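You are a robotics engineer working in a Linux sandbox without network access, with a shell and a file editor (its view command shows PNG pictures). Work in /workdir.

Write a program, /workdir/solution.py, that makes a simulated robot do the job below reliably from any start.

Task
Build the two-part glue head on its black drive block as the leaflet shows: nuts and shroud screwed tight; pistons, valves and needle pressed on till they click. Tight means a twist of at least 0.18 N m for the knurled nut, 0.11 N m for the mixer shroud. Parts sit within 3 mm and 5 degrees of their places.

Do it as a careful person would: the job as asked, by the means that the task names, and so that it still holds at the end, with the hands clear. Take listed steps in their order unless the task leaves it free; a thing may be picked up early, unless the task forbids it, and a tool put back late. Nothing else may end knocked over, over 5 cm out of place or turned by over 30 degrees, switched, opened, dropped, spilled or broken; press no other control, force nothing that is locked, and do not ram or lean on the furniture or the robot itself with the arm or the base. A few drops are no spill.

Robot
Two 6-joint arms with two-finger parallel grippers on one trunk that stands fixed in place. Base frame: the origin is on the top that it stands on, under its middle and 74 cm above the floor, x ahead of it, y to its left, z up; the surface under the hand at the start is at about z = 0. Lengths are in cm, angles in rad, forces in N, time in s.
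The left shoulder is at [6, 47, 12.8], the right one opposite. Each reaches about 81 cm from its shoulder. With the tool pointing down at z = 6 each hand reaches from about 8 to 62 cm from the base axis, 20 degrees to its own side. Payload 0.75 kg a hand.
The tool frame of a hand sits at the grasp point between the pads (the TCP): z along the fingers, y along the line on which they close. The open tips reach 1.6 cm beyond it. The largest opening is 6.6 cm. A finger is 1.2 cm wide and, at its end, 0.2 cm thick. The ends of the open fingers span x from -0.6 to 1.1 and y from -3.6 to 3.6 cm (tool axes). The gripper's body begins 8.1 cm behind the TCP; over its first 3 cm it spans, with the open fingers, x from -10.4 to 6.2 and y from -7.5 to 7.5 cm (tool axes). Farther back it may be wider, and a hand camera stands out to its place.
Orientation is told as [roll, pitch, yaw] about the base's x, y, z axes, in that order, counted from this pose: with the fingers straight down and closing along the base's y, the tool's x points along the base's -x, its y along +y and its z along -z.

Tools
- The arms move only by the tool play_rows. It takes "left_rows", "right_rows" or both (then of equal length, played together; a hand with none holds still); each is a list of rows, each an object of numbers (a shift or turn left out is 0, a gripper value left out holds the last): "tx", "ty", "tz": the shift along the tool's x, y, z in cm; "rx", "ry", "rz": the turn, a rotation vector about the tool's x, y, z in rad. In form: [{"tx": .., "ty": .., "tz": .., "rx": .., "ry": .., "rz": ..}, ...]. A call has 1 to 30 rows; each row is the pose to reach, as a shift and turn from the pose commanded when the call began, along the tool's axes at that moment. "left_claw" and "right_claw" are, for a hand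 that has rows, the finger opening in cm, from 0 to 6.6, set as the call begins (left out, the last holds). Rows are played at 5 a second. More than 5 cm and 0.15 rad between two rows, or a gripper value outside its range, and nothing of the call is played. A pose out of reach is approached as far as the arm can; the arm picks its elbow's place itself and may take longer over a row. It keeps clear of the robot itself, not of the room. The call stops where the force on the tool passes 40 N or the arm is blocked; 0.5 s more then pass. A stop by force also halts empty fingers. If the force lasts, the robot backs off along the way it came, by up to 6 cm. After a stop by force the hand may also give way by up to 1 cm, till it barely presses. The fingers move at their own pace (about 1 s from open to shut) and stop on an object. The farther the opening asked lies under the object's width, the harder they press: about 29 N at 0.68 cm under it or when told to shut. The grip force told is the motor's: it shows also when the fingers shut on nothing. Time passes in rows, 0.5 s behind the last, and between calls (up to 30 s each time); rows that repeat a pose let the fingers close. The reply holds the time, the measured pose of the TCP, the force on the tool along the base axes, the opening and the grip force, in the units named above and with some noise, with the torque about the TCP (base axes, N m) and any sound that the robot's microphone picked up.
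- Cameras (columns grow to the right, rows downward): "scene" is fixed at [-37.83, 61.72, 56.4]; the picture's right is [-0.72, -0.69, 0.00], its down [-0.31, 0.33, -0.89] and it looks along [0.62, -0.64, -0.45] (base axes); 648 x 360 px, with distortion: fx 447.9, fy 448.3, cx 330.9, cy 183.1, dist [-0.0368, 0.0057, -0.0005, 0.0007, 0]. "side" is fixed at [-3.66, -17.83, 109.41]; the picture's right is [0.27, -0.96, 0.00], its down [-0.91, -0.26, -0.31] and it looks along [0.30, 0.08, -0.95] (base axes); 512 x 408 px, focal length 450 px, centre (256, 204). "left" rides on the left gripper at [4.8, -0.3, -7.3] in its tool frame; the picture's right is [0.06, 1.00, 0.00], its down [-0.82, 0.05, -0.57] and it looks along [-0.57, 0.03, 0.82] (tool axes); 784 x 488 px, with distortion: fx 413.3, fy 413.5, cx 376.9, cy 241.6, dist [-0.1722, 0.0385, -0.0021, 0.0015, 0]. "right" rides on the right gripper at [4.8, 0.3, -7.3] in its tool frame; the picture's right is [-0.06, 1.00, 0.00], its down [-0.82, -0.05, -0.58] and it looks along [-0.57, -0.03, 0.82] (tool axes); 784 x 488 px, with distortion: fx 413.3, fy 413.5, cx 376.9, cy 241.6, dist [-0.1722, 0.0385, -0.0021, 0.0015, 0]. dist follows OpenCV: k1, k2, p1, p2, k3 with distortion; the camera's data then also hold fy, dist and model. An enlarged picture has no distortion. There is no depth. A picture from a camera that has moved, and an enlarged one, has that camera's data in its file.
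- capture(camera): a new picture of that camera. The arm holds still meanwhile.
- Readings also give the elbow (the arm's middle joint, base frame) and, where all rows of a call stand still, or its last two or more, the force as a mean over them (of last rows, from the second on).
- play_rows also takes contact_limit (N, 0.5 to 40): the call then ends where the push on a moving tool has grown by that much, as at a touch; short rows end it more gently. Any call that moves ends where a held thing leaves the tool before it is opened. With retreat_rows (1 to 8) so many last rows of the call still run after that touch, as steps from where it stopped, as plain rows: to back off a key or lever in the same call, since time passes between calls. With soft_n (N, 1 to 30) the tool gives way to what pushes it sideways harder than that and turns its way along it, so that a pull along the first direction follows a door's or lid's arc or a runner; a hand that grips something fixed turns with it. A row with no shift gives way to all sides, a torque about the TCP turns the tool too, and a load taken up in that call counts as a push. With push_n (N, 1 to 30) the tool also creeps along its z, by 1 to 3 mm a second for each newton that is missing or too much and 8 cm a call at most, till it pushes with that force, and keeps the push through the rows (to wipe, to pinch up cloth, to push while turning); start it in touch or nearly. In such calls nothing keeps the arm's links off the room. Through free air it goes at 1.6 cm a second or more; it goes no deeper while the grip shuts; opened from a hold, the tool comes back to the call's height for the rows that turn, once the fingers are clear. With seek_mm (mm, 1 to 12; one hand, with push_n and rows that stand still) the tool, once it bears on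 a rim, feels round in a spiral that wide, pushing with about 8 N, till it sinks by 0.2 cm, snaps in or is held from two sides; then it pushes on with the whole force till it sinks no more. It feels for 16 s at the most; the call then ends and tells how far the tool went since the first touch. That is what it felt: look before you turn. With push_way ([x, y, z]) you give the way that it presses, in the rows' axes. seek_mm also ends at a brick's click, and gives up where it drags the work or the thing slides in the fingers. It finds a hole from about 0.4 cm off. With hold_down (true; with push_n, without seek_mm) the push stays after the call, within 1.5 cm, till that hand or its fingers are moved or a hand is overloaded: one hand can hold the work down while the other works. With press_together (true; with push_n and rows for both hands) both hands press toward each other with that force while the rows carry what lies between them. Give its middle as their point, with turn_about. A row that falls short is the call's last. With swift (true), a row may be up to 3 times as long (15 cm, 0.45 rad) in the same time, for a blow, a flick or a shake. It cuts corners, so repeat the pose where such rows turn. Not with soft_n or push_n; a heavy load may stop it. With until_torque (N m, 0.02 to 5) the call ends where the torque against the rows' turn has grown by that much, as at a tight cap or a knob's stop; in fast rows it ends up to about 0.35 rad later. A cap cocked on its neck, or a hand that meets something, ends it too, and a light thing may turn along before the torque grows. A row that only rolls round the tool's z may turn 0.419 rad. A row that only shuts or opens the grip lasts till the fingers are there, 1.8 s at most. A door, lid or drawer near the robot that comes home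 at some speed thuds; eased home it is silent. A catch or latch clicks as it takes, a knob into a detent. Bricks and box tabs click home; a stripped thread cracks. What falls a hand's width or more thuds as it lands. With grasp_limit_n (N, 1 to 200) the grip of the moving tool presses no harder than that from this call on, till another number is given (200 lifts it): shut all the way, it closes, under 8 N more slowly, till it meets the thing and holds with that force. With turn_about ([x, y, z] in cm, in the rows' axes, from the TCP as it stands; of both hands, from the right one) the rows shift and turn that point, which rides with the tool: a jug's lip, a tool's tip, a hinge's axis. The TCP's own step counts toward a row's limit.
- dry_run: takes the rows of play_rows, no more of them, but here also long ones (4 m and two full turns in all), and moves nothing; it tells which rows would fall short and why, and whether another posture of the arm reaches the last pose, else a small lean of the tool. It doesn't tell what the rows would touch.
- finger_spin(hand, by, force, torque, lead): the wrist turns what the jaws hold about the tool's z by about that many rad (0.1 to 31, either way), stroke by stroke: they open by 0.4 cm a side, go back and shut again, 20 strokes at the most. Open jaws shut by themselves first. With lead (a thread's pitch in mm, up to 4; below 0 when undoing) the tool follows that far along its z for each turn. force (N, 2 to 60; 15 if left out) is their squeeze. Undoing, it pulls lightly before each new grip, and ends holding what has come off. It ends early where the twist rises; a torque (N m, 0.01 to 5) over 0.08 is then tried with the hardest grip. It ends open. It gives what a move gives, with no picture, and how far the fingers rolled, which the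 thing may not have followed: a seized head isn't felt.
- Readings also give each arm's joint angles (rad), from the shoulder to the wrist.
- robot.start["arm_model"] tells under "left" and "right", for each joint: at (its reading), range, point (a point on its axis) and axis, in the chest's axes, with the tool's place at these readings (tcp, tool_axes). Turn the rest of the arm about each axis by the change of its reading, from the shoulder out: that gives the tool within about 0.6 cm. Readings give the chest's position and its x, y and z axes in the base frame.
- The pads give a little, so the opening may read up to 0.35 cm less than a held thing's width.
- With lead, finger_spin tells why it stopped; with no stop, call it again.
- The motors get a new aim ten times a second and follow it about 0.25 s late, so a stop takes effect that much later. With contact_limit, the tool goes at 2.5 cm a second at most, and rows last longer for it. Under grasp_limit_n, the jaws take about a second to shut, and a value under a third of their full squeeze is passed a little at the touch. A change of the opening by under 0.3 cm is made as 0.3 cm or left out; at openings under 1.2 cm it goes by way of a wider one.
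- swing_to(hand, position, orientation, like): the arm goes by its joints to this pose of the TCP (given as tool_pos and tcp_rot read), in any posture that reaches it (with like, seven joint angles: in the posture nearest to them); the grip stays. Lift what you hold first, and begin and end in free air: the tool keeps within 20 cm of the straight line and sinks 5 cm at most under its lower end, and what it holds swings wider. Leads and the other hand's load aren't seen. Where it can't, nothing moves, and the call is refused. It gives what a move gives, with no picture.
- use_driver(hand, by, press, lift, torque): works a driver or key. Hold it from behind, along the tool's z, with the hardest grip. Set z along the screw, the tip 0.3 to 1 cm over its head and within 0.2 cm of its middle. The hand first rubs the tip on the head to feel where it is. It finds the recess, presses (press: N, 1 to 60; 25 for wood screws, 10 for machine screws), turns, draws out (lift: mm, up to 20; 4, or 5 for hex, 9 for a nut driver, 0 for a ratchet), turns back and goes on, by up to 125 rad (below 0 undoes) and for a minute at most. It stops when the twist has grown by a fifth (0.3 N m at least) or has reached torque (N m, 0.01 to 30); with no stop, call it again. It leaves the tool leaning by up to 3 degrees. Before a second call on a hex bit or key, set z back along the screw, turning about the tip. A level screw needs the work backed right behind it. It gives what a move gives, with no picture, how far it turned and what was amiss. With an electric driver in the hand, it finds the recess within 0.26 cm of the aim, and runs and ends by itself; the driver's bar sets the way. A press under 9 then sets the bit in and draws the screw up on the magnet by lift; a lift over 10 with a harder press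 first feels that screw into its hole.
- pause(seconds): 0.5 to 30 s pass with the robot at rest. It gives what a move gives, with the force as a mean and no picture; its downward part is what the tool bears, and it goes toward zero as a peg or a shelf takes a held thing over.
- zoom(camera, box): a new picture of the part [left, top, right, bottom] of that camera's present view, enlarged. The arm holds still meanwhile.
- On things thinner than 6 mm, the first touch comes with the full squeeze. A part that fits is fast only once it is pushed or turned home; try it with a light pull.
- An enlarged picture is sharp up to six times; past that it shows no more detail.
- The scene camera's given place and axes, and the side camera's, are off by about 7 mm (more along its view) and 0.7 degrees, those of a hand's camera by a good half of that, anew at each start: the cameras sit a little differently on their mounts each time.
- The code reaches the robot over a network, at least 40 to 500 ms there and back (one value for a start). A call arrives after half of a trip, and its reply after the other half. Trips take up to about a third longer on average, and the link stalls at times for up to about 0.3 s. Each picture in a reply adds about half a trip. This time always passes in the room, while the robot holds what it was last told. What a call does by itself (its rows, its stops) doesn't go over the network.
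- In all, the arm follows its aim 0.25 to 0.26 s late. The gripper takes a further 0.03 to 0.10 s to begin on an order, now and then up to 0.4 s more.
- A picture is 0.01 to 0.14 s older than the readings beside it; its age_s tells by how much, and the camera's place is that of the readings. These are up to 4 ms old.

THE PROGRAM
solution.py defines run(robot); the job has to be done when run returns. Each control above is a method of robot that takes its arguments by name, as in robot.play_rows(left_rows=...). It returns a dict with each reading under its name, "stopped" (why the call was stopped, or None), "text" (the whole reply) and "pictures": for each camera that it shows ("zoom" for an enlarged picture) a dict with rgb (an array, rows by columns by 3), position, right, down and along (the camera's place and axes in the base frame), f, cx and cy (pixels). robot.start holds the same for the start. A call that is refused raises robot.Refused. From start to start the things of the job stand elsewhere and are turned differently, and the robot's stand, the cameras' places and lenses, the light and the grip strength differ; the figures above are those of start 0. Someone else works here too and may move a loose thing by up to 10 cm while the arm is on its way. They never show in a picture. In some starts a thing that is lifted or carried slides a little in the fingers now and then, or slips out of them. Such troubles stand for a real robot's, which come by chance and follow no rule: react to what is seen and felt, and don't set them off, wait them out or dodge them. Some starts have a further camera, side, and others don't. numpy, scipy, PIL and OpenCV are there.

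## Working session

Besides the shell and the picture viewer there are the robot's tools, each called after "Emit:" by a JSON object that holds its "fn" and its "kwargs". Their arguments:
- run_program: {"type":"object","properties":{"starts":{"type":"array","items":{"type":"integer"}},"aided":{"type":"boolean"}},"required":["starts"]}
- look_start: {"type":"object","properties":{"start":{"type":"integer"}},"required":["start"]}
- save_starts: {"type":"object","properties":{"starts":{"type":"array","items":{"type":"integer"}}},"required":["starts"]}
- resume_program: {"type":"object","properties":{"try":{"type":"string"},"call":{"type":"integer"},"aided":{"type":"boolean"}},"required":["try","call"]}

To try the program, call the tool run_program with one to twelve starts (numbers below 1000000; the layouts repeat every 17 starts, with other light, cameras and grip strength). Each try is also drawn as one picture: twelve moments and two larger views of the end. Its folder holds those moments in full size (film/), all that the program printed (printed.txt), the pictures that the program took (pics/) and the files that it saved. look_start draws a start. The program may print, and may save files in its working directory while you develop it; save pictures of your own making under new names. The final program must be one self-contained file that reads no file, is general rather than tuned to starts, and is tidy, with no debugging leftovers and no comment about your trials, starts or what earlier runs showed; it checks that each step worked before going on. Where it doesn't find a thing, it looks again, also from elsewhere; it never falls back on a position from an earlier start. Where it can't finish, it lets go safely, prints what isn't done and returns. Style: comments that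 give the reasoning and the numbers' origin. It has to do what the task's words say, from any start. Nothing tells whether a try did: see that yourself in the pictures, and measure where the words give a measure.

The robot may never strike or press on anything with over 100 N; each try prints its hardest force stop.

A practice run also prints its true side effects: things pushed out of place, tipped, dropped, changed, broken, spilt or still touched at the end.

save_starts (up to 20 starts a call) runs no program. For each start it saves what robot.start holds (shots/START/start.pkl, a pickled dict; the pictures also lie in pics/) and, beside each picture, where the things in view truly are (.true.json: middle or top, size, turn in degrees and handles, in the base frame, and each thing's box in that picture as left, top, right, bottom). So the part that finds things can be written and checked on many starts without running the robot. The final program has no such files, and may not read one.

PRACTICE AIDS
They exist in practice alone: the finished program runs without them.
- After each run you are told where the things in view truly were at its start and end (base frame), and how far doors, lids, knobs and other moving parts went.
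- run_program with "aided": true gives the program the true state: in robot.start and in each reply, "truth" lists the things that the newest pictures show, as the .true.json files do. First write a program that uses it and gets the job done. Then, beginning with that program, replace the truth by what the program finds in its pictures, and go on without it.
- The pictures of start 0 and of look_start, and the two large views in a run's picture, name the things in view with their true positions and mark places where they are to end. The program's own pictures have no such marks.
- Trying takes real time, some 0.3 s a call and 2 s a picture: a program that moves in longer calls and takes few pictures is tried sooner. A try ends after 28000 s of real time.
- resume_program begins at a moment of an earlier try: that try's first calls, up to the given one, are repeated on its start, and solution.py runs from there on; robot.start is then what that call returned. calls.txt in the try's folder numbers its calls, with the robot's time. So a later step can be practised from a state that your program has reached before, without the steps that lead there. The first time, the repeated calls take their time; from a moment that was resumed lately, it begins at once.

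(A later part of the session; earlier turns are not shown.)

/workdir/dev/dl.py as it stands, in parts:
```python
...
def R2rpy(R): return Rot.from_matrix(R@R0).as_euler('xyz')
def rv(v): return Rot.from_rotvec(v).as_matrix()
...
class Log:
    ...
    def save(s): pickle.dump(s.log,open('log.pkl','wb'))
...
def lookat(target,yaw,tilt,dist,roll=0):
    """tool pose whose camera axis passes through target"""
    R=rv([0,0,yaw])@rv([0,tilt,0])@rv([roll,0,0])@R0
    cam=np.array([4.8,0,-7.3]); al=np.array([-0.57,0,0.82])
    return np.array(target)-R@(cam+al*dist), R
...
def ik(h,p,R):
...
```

```bash
cd /workdir; cat > dev/mont.py <<'EOF'
import sys
from PIL import Image, ImageDraw
def mont(files,out,cols=3,scale=0.66):
    ims=[Image.open(f).convert('RGB') if isinstance(f,str) else Image.fromarray(f) for f in files]
    w,h=int(max(i.size[0] for i in ims)*scale),int(max(i.size[1] for i in ims)*scale)
    W=Image.new('RGB',(w*cols,h*((len(ims)+cols-1)//cols)))
    for i,(im,f) in enumerate(zip(ims,files)):
        im=im.resize((int(im.size[0]*scale),int(im.size[1]*scale)),Image.LANCZOS)
        ImageDraw.Draw(im).text((3,3),f.split('/')[-1] if isinstance(f,str) else str(i),fill=(255,255,0))
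        W.paste(im,((i%cols)*w,(i//cols)*h))
    W.save(out)
if __name__=='__main__':
    mont(sys.argv[3:],'/workdir/pics/m.png',int(sys.argv[1]),float(sys.argv[2]))
EOF
ls runs/005_start1/pics | grep png | tr '\n' ' '; python3 dev/mont.py 3 0.66 runs/005_start1/pics/00[1-9]_*.png
```

```text
000_left.png 000_right.png 000_scene.png 000_side.png 003_left.png 007_left.png 010_left.png 014_left.png 017_left.png 021_left.png 024_left.png 028_left.png 031_left.png 035_left.png 040_right.png 044_right.png 047_right.png 051_right.png 054_right.png 058_right.png 061_right.png 065_right.png 068_right.png 072_right.png 
```

View /workdir/pics/m.png

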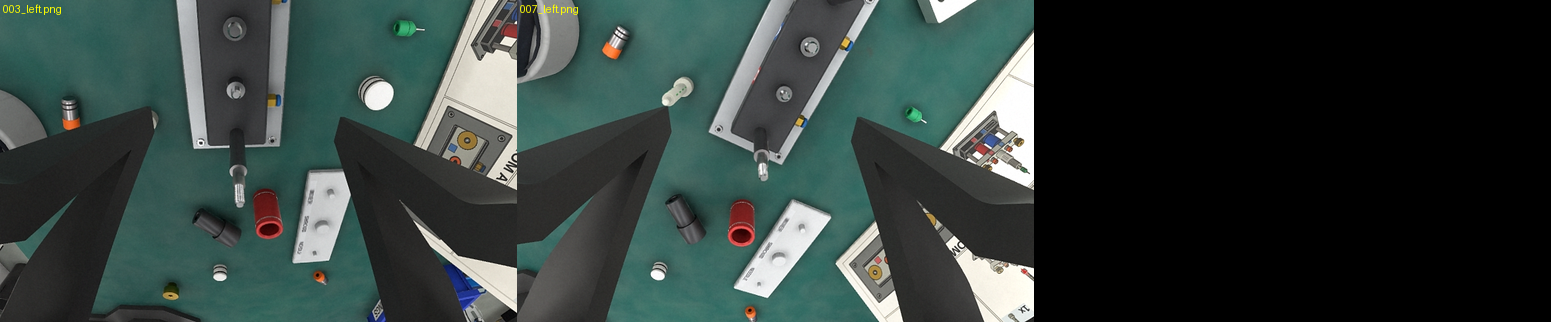

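```bash
cd /workdir; python3 dev/mont.py 3 0.66 runs/005_start1/pics/0{10,14,17,24,28,35}_left.png runs/005_start1/pics/0{40,47,51}_right.png; cat runs/005_start1/pics/003_left.json; head -5 runs/005_start1/printed.txt
```

```text
{"position": [24.67, 12.64, 23.54], "right": [0.998, 0.0622, -0.0051], "down": [0.0545, -0.8279, 0.5582], "along": [0.0304, -0.5574, -0.8297], "f": 413.3, "cx": 376.9, "cy": 241.6, "fy": 413.5, "dist": [-0.1722, 0.0385, -0.0021, 0.0015, 0], "model": "radial", "age_s": 0.035}[24.99  7.74 16.74] [ 0.    0.   -1.57] [24.84, 8.01, 16.12] [-0.005, 0.019, -1.569] [1.122, 0.278, 0.0, 1.424, -0.003, 1.461, -0.449] [-4.1, 8.4, -1.7]
[22.17  5.56 19.9 ] [ 0.   0.2 -1.1] [22.17, 5.7, 19.22] [0.002, 0.216, -1.101] [1.189, 0.459, 0.0, 1.054, 0.017, 1.843, 0.089] [-3.4, 8.5, -4.2]
[22.91  1.43 16.95] [ 0.   0.4 -0.6] [22.89, 1.47, 16.23] [0.011, 0.412, -0.597] [1.134, 0.81, 0.0, 0.579, 0.23, 2.103, 0.616] [-8.1, 15.8, -4.6]
[23.57  0.   17.15] [0.  0.5 0. ] [23.73, 0.01, 15.23] [0.043, 0.515, 0.016] [1.047, 0.773, 0.0, 0.716, 0.452, 1.927, 1.15] [11.5, -19.4, 2.8]
no ik -1.57 0.5
```

View /workdir/pics/m.png

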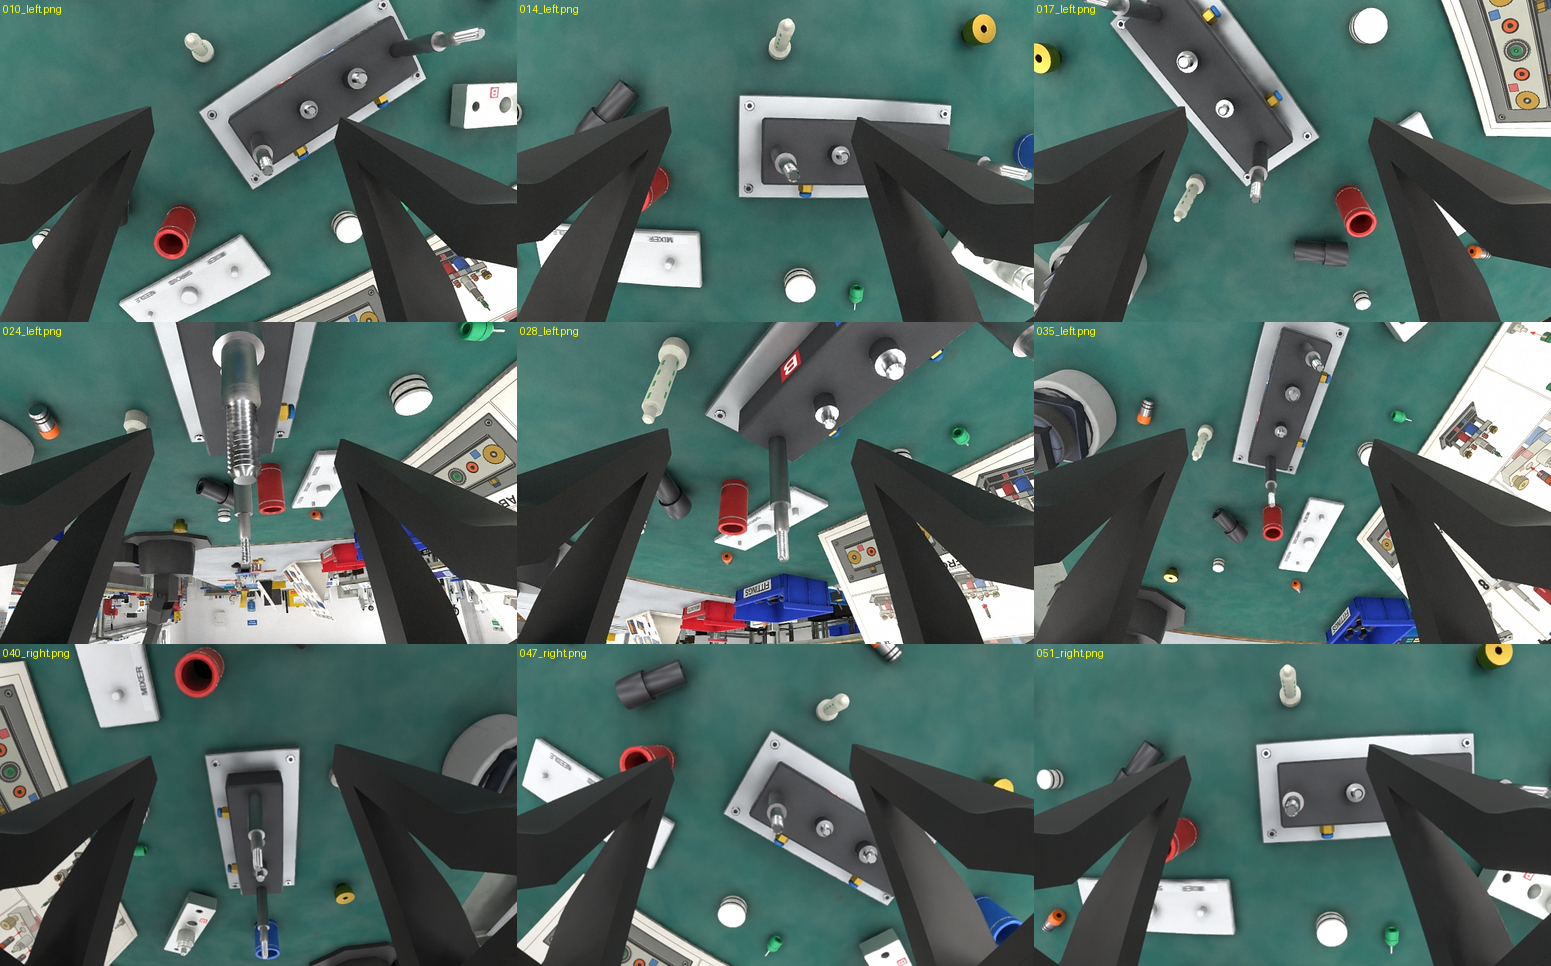

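```bash
cd /workdir; cat >> dev/dl.py <<'EOF'
def camproj(P,X):
    import cv2
    X=np.atleast_2d(np.array(X,float))-P['position']
    x=X@P['right']/(X@P['along']); y=X@P['down']/(X@P['along'])
    if P.get('dist'):
        k1,k2,p1,p2,k3=P['dist']; r=x*x+y*y; g=1+k1*r+k2*r*r
        x,y=x*g+2*p1*x*y+p2*(r+2*x*x), y*g+p1*(r+2*y*y)+2*p2*x*y
    return np.c_[x*P['f']+P['cx'],y*P.get('fy',P['f'])+P['cy']]
def zoomat(L,cam,P,X,k):
    u,v=camproj(P,X)[0]; H,W=P['rgb'].shape[:2]
    u=np.clip(u,W/k/2,W-W/k/2); v=np.clip(v,H/k/2,H-H/k/2)
    return L.zoom(camera=cam,box=[int(round(x)) for x in (u-W/k/2,v-H/k/2,u+W/k/2,v+H/k/2)])
EOF
cat > solution.py <<'EOF'
import sys; sys.path.insert(0,'/workdir/dev')
from dl import *
def run(robot):
    L=Log(robot)
    try:
        S=robot.start['pictures']
        zoomat(L,'side',S['side'],[25,5,2],5)
        zoomat(L,'scene',S['scene'],[25,5,6],5)
        def view(h,X,yaw,tilt,dist,k=2.5,Y=None):
            p,R=lookat(X,yaw,tilt,dist); s=ik(h,p,R)
            if not s: print('no ik',X,yaw,tilt); return
            print(np.round(p,1))
            try: L.swing_to(hand=h,position=list(map(float,p+[0,0,1])),orientation=list(map(float,R2rpy(R))),like=[float(x) for x in np.insert(s[0],2,0)])
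            except robot.Refused as e: print(e,p); return
            P=L.capture(camera=h)['pictures'][h]
            for y in (Y or [X]): zoomat(L,h,P,y,k)
        view('left',[25,5,7],-0.3,-0.1,28,2.2)
        view('left',[25,5,7],-0.6,-0.4,30,2.2)
        view('left',[25,5,7],-2.4,-0.3,28,2.2)
        view('left',[25,5,4],-1.2,0.45,26,2.2)
        view('left',[36,24.6,3],-0.3,-0.1,24,2.2)
        view('left',[36,24.6,3],-0.6,0.5,24,2.2)
        view('left',[36,24.6,3],-1.5,-0.3,24,2.2)
        view('left',[24.3,27.1,2.5],-0.8,-0.3,20,3.5)
        view('left',[13.5,18.4,1],-1.4,-0.5,20,5)
        view('left',[37.3,3.2,1],-1.0,-0.4,26,6)
        view('left',[39.3,9,1],-1.3,0.3,24,6)
        view('left',[16.4,0.7,3.4],-1.6,-0.3,28,4)
        L.swing_to(hand='left',position=[30,45,30],orientation=[0,0,0])
        view('right',[21.8,-13.3,1.4],1.0,0.5,22,4)
        view('right',[21.8,-13.3,1.4],2.2,-0.3,22,4)
        view('right',[21.8,-13.3,1.4],-0.3,-0.2,22,4)
        view('right',[37.5,-28,0.7],0.6,0.5,20,6)
        view('right',[37.5,-28,0.7],-0.4,-0.3,20,6)
        view('right',[27.6,-9.9,2.5],1.0,-0.3,22,4)
        view('right',[21.5,-24.3,1],1.0,-0.5,20,6)
        view('right',[35,-14.5,1],0.4,-0.2,22,2)
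    finally: L.save()
EOF
```

```text
(no output)
```

Emit:
{"fn": "run_program", "kwargs": {"starts": [1]}}

```text
start 1: the program crashed; ended at 0 s after 1 calls; force stops 0; side effects: none; picture: runs/006_start1/film.png
truly, at the start (base frame, cm): resin barrel middle [24.3, 27.1, 2.5], turned 97.0 degrees; hardener barrel middle [27.6, -9.9, 2.5], turned -47.0 degrees; manifold middle [36.1, 24.6, 3.0], turned -119.0 degrees; mixer tube middle [16.4, 0.7, 3.4], turned 49.0 degrees; large piston middle [37.3, 3.2, 0.9], turned 49.0 degrees; small piston middle [21.5, -24.3, 0.9], turned -148.0 degrees; knurled nut middle [13.5, 18.4, 1.1], turned 78.0 degrees; check valve middle [37.5, -28.0, 0.7], turned -54.0 degrees; knurled nut middle [13.3, -29.0, 1.1], turned -14.0 degrees; check valve middle [9.0, 2.0, 0.7], turned 77.0 degrees; mixer shroud middle [21.8, -13.3, 1.4], turned 55.0 degrees; dosing needle middle [39.3, 9.0, 0.6], turned -179.0 degrees; push fitting middle [57.1, -45.4, 1.8], turned -92.0 degrees; push fitting middle [57.1, -40.3, 1.8], turned -89.0 degrees; leaflet middle [54.3, 7.5, 13.3], turned -94.0 degrees; push fitting middle [57.1, -35.3, 1.8], turned -94.0 degrees
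truly, at the end (base frame, cm): resin barrel middle [24.3, 27.1, 2.5], turned 97.0 degrees; hardener barrel middle [27.6, -9.9, 2.5], turned -47.0 degrees; manifold middle [36.1, 24.6, 3.0], turned -119.0 degrees; mixer tube middle [16.4, 0.7, 3.4], turned 49.0 degrees; large piston middle [37.3, 3.2, 0.9], turned 49.0 degrees; small piston middle [21.5, -24.3, 0.9], turned -148.0 degrees; knurled nut middle [13.5, 18.4, 1.1], turned 78.0 degrees; check valve middle [37.5, -28.0, 0.7], turned -54.0 degrees; knurled nut middle [13.3, -29.0, 1.1], turned -14.0 degrees; check valve middle [9.0, 2.0, 0.7], turned 77.0 degrees; mixer shroud middle [21.8, -13.3, 1.4], turned 55.0 degrees; dosing needle middle [39.3, 9.0, 0.6], turned -179.0 degrees; push fitting middle [57.1, -45.4, 1.8], turned -92.0 degrees; push fitting middle [57.1, -40.3, 1.8], turned -89.0 degrees; leaflet middle [54.3, 7.5, 13.3], turned -94.0 degrees; push fitting middle [57.1, -35.3, 1.8], turned -94.0 degrees
Traceback (most recent call last):
  File "solution.py", line 8, in run
    zoomat(L,'scene',S['scene'],[25,5,6],5)
    ~~~~~~^^^^^^^^^^^^^^^^^^^^^^^^^^^^^^^^^
  File "/workdir/dev/dl.py", line 77, in zoomat
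    u,v=camproj(P,X)[0]; H,W=P['rgb'].shape[:2]
        ~~~~~~~^^^^^
  File "/workdir/dev/dl.py", line 72, in camproj
    if P.get('dist'):
       ~~~~~^^^^^^^^
ValueError: The truth value of an array with more than one element is ambiguous. Use a.any() or a.all()
```

```bash
cd /workdir; sed -i "s/if P.get('dist'):/if P.get('dist') is not None:/" dev/dl.py
```

```text
(no output)
```

Emit:
{"fn": "run_program", "kwargs": {"starts": [1], "aided": true}}

```text
start 1: the program ran to its end; ended at 41 s after 55 calls; force stops 2, the hardest at 54 N; side effects: none; picture: runs/007_start1/film.png
truly, at the start (base frame, cm): resin barrel middle [24.3, 27.1, 2.5], turned 97.0 degrees; hardener barrel middle [27.6, -9.9, 2.5], turned -47.0 degrees; manifold middle [36.1, 24.6, 3.0], turned -119.0 degrees; mixer tube middle [16.4, 0.7, 3.4], turned 49.0 degrees; large piston middle [37.3, 3.2, 0.9], turned 49.0 degrees; small piston middle [21.5, -24.3, 0.9], turned -148.0 degrees; knurled nut middle [13.5, 18.4, 1.1], turned 78.0 degrees; check valve middle [37.5, -28.0, 0.7], turned -54.0 degrees; knurled nut middle [13.3, -29.0, 1.1], turned -14.0 degrees; check valve middle [9.0, 2.0, 0.7], turned 77.0 degrees; mixer shroud middle [21.8, -13.3, 1.4], turned 55.0 degrees; dosing needle middle [39.3, 9.0, 0.6], turned -179.0 degrees; push fitting middle [57.1, -45.4, 1.8], turned -92.0 degrees; push fitting middle [57.1, -40.3, 1.8], turned -89.0 degrees; leaflet middle [54.3, 7.5, 13.3], turned -94.0 degrees; push fitting middle [57.1, -35.3, 1.8], turned -94.0 degrees
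truly, at the end (base frame, cm): resin barrel middle [24.3, 27.1, 2.5], turned 97.0 degrees; hardener barrel middle [27.6, -9.9, 2.5], turned -47.0 degrees; manifold middle [36.1, 24.6, 3.0], turned -119.0 degrees; mixer tube middle [16.4, 0.7, 3.4], turned 49.0 degrees; large piston middle [37.3, 3.2, 0.9], turned 49.0 degrees; small piston middle [21.5, -24.3, 0.9], turned -148.0 degrees; knurled nut middle [13.5, 18.4, 1.1], turned 78.0 degrees; check valve middle [37.5, -28.0, 0.7], turned -54.0 degrees; knurled nut middle [13.3, -29.0, 1.1], turned -14.0 degrees; check valve middle [9.0, 2.0, 0.7], turned 77.0 degrees; mixer shroud middle [21.8, -13.3, 1.4], turned 55.0 degrees; dosing needle middle [39.3, 9.0, 0.6], turned -179.0 degrees; peg board middle [35.0, -14.5, 0.9], turned -90.0 degrees; push fitting middle [57.1, -35.3, 1.8], turned -94.0 degrees; leaflet middle [54.3, 7.5, 13.3], turned -94.0 degrees; push fitting middle [57.1, -40.3, 1.8], turned -89.0 degrees
[12.9  8.7 21.5]
it found no way there; nothing moved [12.89814339  8.74354294 21.4676243 ]
[10.1 15.2 18.1]
it found no way there; nothing moved [10.08949706 15.20082389 18.14450959]
[36.3 15.3 18.7]
[23.9  7.7 21. ]
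it found no way there; nothing moved [23.94037056  7.72552758 20.98262303]
[26.4 27.6 14.4]
[34.5 25.6 18.1]
[35.1 36.7 12.2]
[18.  33.6  9.2]
[11.8 28.4  5.8]
[29.4 15.6 10. ]
[38.  13.6 15.5]
[16.8 16.  15.1]
[ 20.9 -14.7  14.5]
[ 28.  -21.8   9.4]
[ 12.5 -10.4  10.4]
it found no way there; nothing moved [ 12.51467967 -10.42771383  10.38821443]
[ 36.3 -28.8  11.9]
[ 29.2 -24.5   7.4]
[ 21.9 -18.8  10.5]
[ 16.  -32.8   5.8]
[ 26.  -18.3  10. ]
```

```bash
cd /workdir; python3 - <<'EOF'
import pickle
L=pickle.load(open('runs/007_start1/log.pkl','rb'))
for n,k,d in L:
    if d.get('stopped'): print(n,k,d['text'][:400])
EOF
ls runs/007_start1/pics | grep zoom.png | tr '\n' ' '; python3 dev/mont.py 2 1.0 $(ls runs/007_start1/pics/*zoom.png | head -6)
```

```text
swing_to {'hand': 'left', 'position': [29.363674314652393, 15.560094927737467, 11.011303345987772], 'orientation': [0.0, -0.40000000000000013, -1.0], 'like': [0.9148099666753792, -0.027545671394281518, 0.0, 2.1043152917629153, 0.05359857991367425, 0.6668228026525572, -0.12062667416150977]} clock: 17.4
left_tool_pos: [27.21, 16.7, 10.69]
left_tcp_rot: [0.005, -0.379, -1.056]
left_contact_force: [2.0, -0.5, 5.5]
left_torque: [0.25, 0.24, -0.28]
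left_opening: 6.6
left_grip_force: 0.0
left_joint angles: [0.941, -0.094, 0.0, 2.15, 0.058, 0.71, -0.152]
left_elbow: [7.79, 44.5, 43.2]
right_tool_pos: [30.09, -47.01, 32.46]
right_tcp_rot: [-0.002, 0.012, 0.003]
right_contact_force: [0.7, -0.
swing_to {'hand': 'left', 'position': [38.00935884782922, 13.649021653682578, 16.451285170527694], 'orientation': [-1.1102230246251565e-16, 0.30000000000000004, -1.2999999999999998], 'like': [0.8603170856530798, 0.5819057014801899, 0.0, 0.9897537151818993, -0.130885456027827, 1.8406471454245326, -0.45742005762517]} clock: 19.6
left_tool_pos: [27.54, 15.7, 11.11]
left_tcp_rot: [0.023, -0.139, -1.286]
left_contact_force: [-4.7, 6.7, -2.3]
left_torque: [-0.71, -0.37, 0.03]
left_opening: 6.6
left_grip_force: 0.1
left_joint angles: [0.956, 0.052, 0.0, 1.915, 0.028, 1.037, -0.34]
left_elbow: [10.4, 40.79, 42.49]
right_tool_pos: [30.09, -47.03, 32.46]
right_tcp_rot: [-0.002, 0.012, 0.003]
right_contact_force: [-0.3
001_zoom.png 002_zoom.png 007_zoom.png 012_zoom.png 015_zoom.png 018_zoom.png 022_zoom.png 025_zoom.png 028_zoom.png 032_zoom.png 035_zoom.png 040_zoom.png 043_zoom.png 048_zoom.png 051_zoom.png 054_zoom.png 058_zoom.png 061_zoom.png 
```

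View /workdir/pics/m.png

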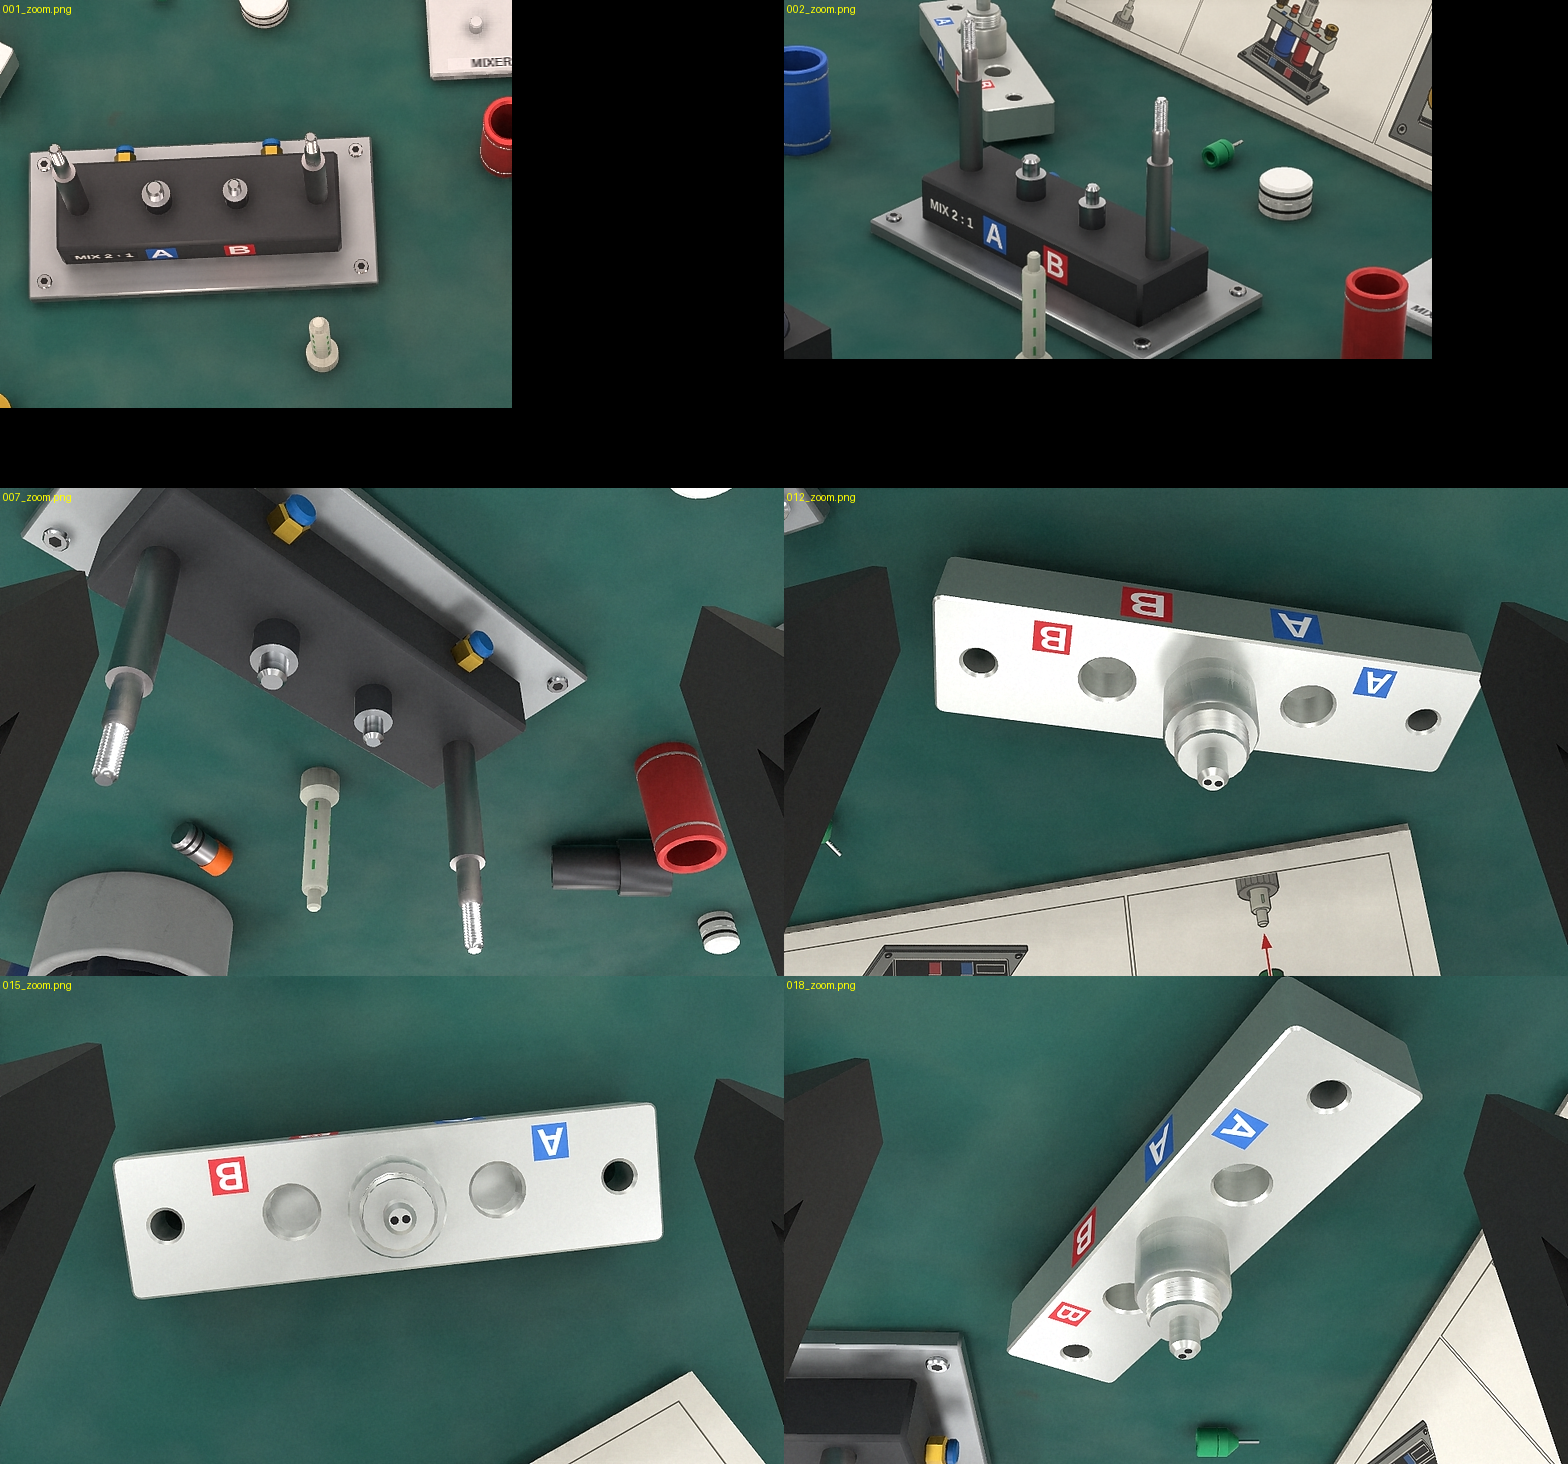

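```bash
cd /workdir; python3 dev/mont.py 3 0.8 $(ls runs/007_start1/pics/*zoom.png | tail -12)
```

```text
(no output)
```

View /workdir/pics/m.png

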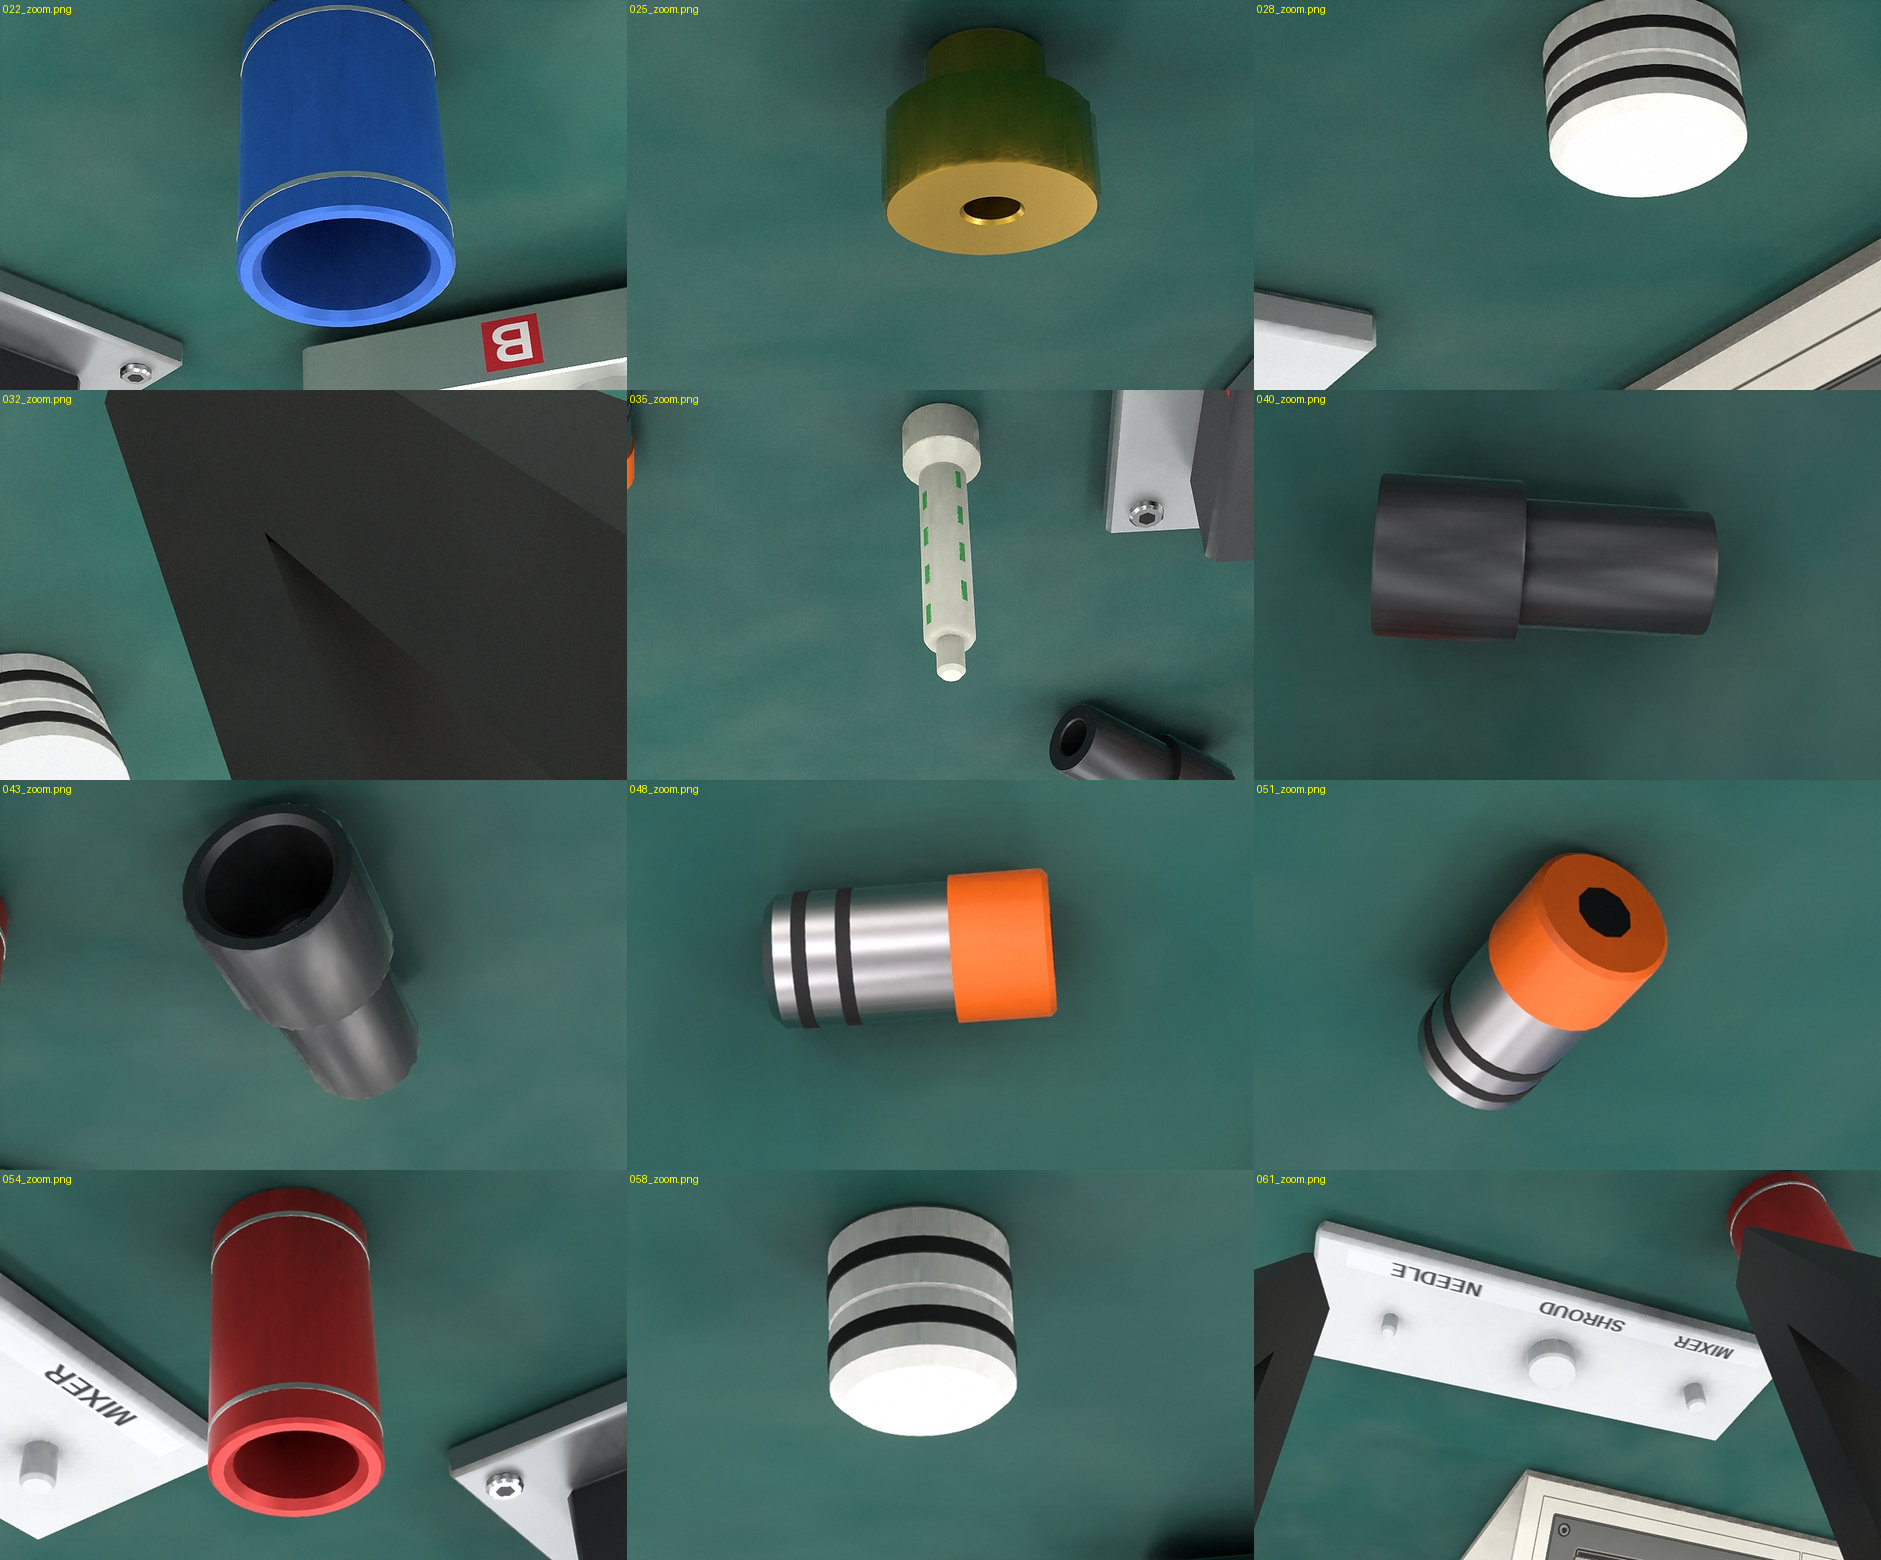

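```bash
mkdir -p /workdir/src; cd /workdir; cat > dev/rough.py <<'EOF'
import sys,json; sys.path.insert(0,'/workdir/dev')
from dl import *
from scipy.optimize import least_squares
np.set_printoptions(precision=2,suppress=True)
V=[json.load(open(f'runs/007_start1/pics/{n}_zoom.json')) for n in ('001','002','007')]
obs=[
 dict(sAf=(44,163),sBf=(356,149),sBn=(361,266),sAn=(44,281),tA=(55,149),tB=(310,137),pA=(155,187),pB=(234,185),cBf=(370,137),cBn=(378,281),cAn=(29,296),kBf=(339,153),kBn=(341,237),kAn=(57,248),LA=(161,253),LB=(239,250),fA=(125,151),fB=(271,144)),
 dict(sAn=(110,217),sBn=(358,342),sBf=(454,290),tA=(185,19),tB=(377,99),hA=(186,80),hB=(376,162),bA=(187,165),bB=(373,256),pA=(247,157),qA=(247,174),pB=(309,186),qB=(308,202),cAn=(87,219),cBf=(478,294),kBf=(424,250),kBn=(357,285),kAn=(138,180),LA=(210,235),LB=(271,265)),
 dict(sAf=(56,51),sBf=(557,196),tA=(105,290),hA=(129,193),bA=(160,70),tB=(474,461),hB=(467,374),bB=(458,260),pA=(271,193),qA=(274,174),pB=(374,253),qB=(373,233),cAf=(22,45),cBf=(587,191),kBf=(524,238),kBn=(436,299),fA=(299,22),fB=(479,156))]
def pts(p):
    sx,sy,sz,ty,tz,hz,bz,ay,by,pz,qz,cx,cy,cz,kx,ky,ly,lz,fx,fy,fz=p
    D={}
    for s,g in(('A',1),('B',-1)):
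        for e,k in(('f',1),('n',-1)):
            D['s'+s+e]=[k*sx,g*sy,sz]; D['c'+s+e]=[k*cx,g*cy,cz]; D['k'+s+e]=[k*kx,g*ky,bz]
        D['t'+s]=[0,g*ty,tz]; D['h'+s]=[0,g*ty,hz]; D['b'+s]=[0,g*ty,bz]
        y=ay if g>0 else by
        D['p'+s]=[0,y,pz]; D['q'+s]=[0,y,qz]; D['L'+s]=[-kx,g*ly,lz]; D['f'+s]=[fx,g*fy,fz]
    return D
names='sx,sy,sz,ty,tz,hz,bz,ay,by,pz,qz,cx,cy,cz,kx,ky,ly,lz,fx,fy,fz'.split(',')
p0=[3,8,1,6,12,9,3,2,-2,6,5,4,9,.8,2.4,7,2,2,3,4,2]
def res(x):
    D=pts(x[:21]); r=[]
    for i,(P,o) in enumerate(zip(V,obs)):
        X=np.array([D[k] for k in o]); d=x[21+6*i:27+6*i]
        X=X@rv(d[3:]).T+[25,5,0]+d[:3]
        r.append((camproj(P,X)-np.array(list(o.values()))).ravel()); r.append(d[:3]/[1,1,1]*(1 if i<2 else .3)); r.append(d[3:]/(0.012 if i<2 else .1))
    r.append([(x[13]-.8)*100])
    return np.concatenate(r)
s=least_squares(res,np.r_[p0,np.zeros(18)],loss='soft_l1')
print({n:round(v,2) for n,v in zip(names,s.x)}); print(s.x[21:].reshape(3,6)); print(np.abs(s.fun).max(),np.std(s.fun))
EOF
python3 dev/rough.py
```

```text
{'sx': np.float64(3.41), 'sy': np.float64(8.67), 'sz': np.float64(1.0), 'ty': np.float64(6.44), 'tz': np.float64(11.65), 'hz': np.float64(8.32), 'bz': np.float64(3.19), 'ay': np.float64(2.09), 'by': np.float64(-2.15), 'pz': np.float64(5.46), 'qz': np.float64(4.53), 'cx': np.float64(4.19), 'cy': np.float64(9.53), 'cz': np.float64(0.8), 'kx': np.float64(2.42), 'ky': np.float64(7.59), 'ly': np.float64(2.12), 'lz': np.float64(2.04), 'fx': np.float64(3.63), 'fy': np.float64(4.03), 'fz': np.float64(1.95)}
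[[-0.25  3.03  0.36  0.01 -0.    0.  ]
 [-0.46  2.83 -0.   -0.   -0.    0.01]
 [-1.99  1.78  1.02 -0.    0.08  0.08]]
168.968729875339 23.99119896216128
```

```bash
cd /workdir; cat >> dev/rough.py <<'EOF'
i=0
for o in obs:
    print({k:tuple(np.round(s.fun[i+2*j:i+2*j+2]).astype(int).tolist()) for j,k in enumerate(o)}); i+=2*len(o)+6
print(V[2])
EOF
python3 dev/rough.py | tail -4
```

```text
{'sAf': (0, 1), 'sBf': (0, 1), 'sBn': (0, 0), 'sAn': (0, 0), 'tA': (-1, 0), 'tB': (1, 0), 'pA': (0, 1), 'pB': (0, -1), 'cBf': (1, 1), 'cBn': (0, -1), 'cAn': (0, 0), 'kBf': (-3, 0), 'kBn': (-1, 0), 'kAn': (0, 2), 'LA': (1, -1), 'LB': (1, -2), 'fA': (0, -1), 'fB': (0, 0)}
{'sAn': (-1, -1), 'sBn': (0, 0), 'sBf': (0, 0), 'tA': (0, 0), 'tB': (0, -1), 'hA': (0, 0), 'hB': (-1, 0), 'bA': (0, 5), 'bB': (0, 2), 'pA': (0, 1), 'qA': (0, 1), 'pB': (0, 0), 'qB': (0, 1), 'cAn': (0, 0), 'cBf': (0, 0), 'kBf': (1, -1), 'kBn': (-1, 0), 'kAn': (-1, -2), 'LA': (2, 0), 'LB': (2, 0)}
{'sAf': (109, -132), 'sBf': (-1, 0), 'tA': (-2, 0), 'hA': (0, 1), 'bA': (1, 8), 'tB': (1, -5), 'hB': (0, -5), 'bB': (0, -3), 'pA': (0, 2), 'qA': (-1, 1), 'pB': (-1, 0), 'qB': (0, 0), 'cAf': (131, -169), 'cBf': (-2, 1), 'kBf': (1, 0), 'kBn': (1, 0), 'fA': (-2, 1), 'fB': (0, -5)}
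{'position': [41.05, 20.21, 24.69], 'right': [0.7197, -0.6933, -0.0373], 'down': [-0.4056, -0.4635, 0.7878], 'along': [-0.5635, -0.5519, -0.6148], 'f': 865.4, 'cx': 404.4, 'cy': 255.9, 'age_s': 0.029}
```

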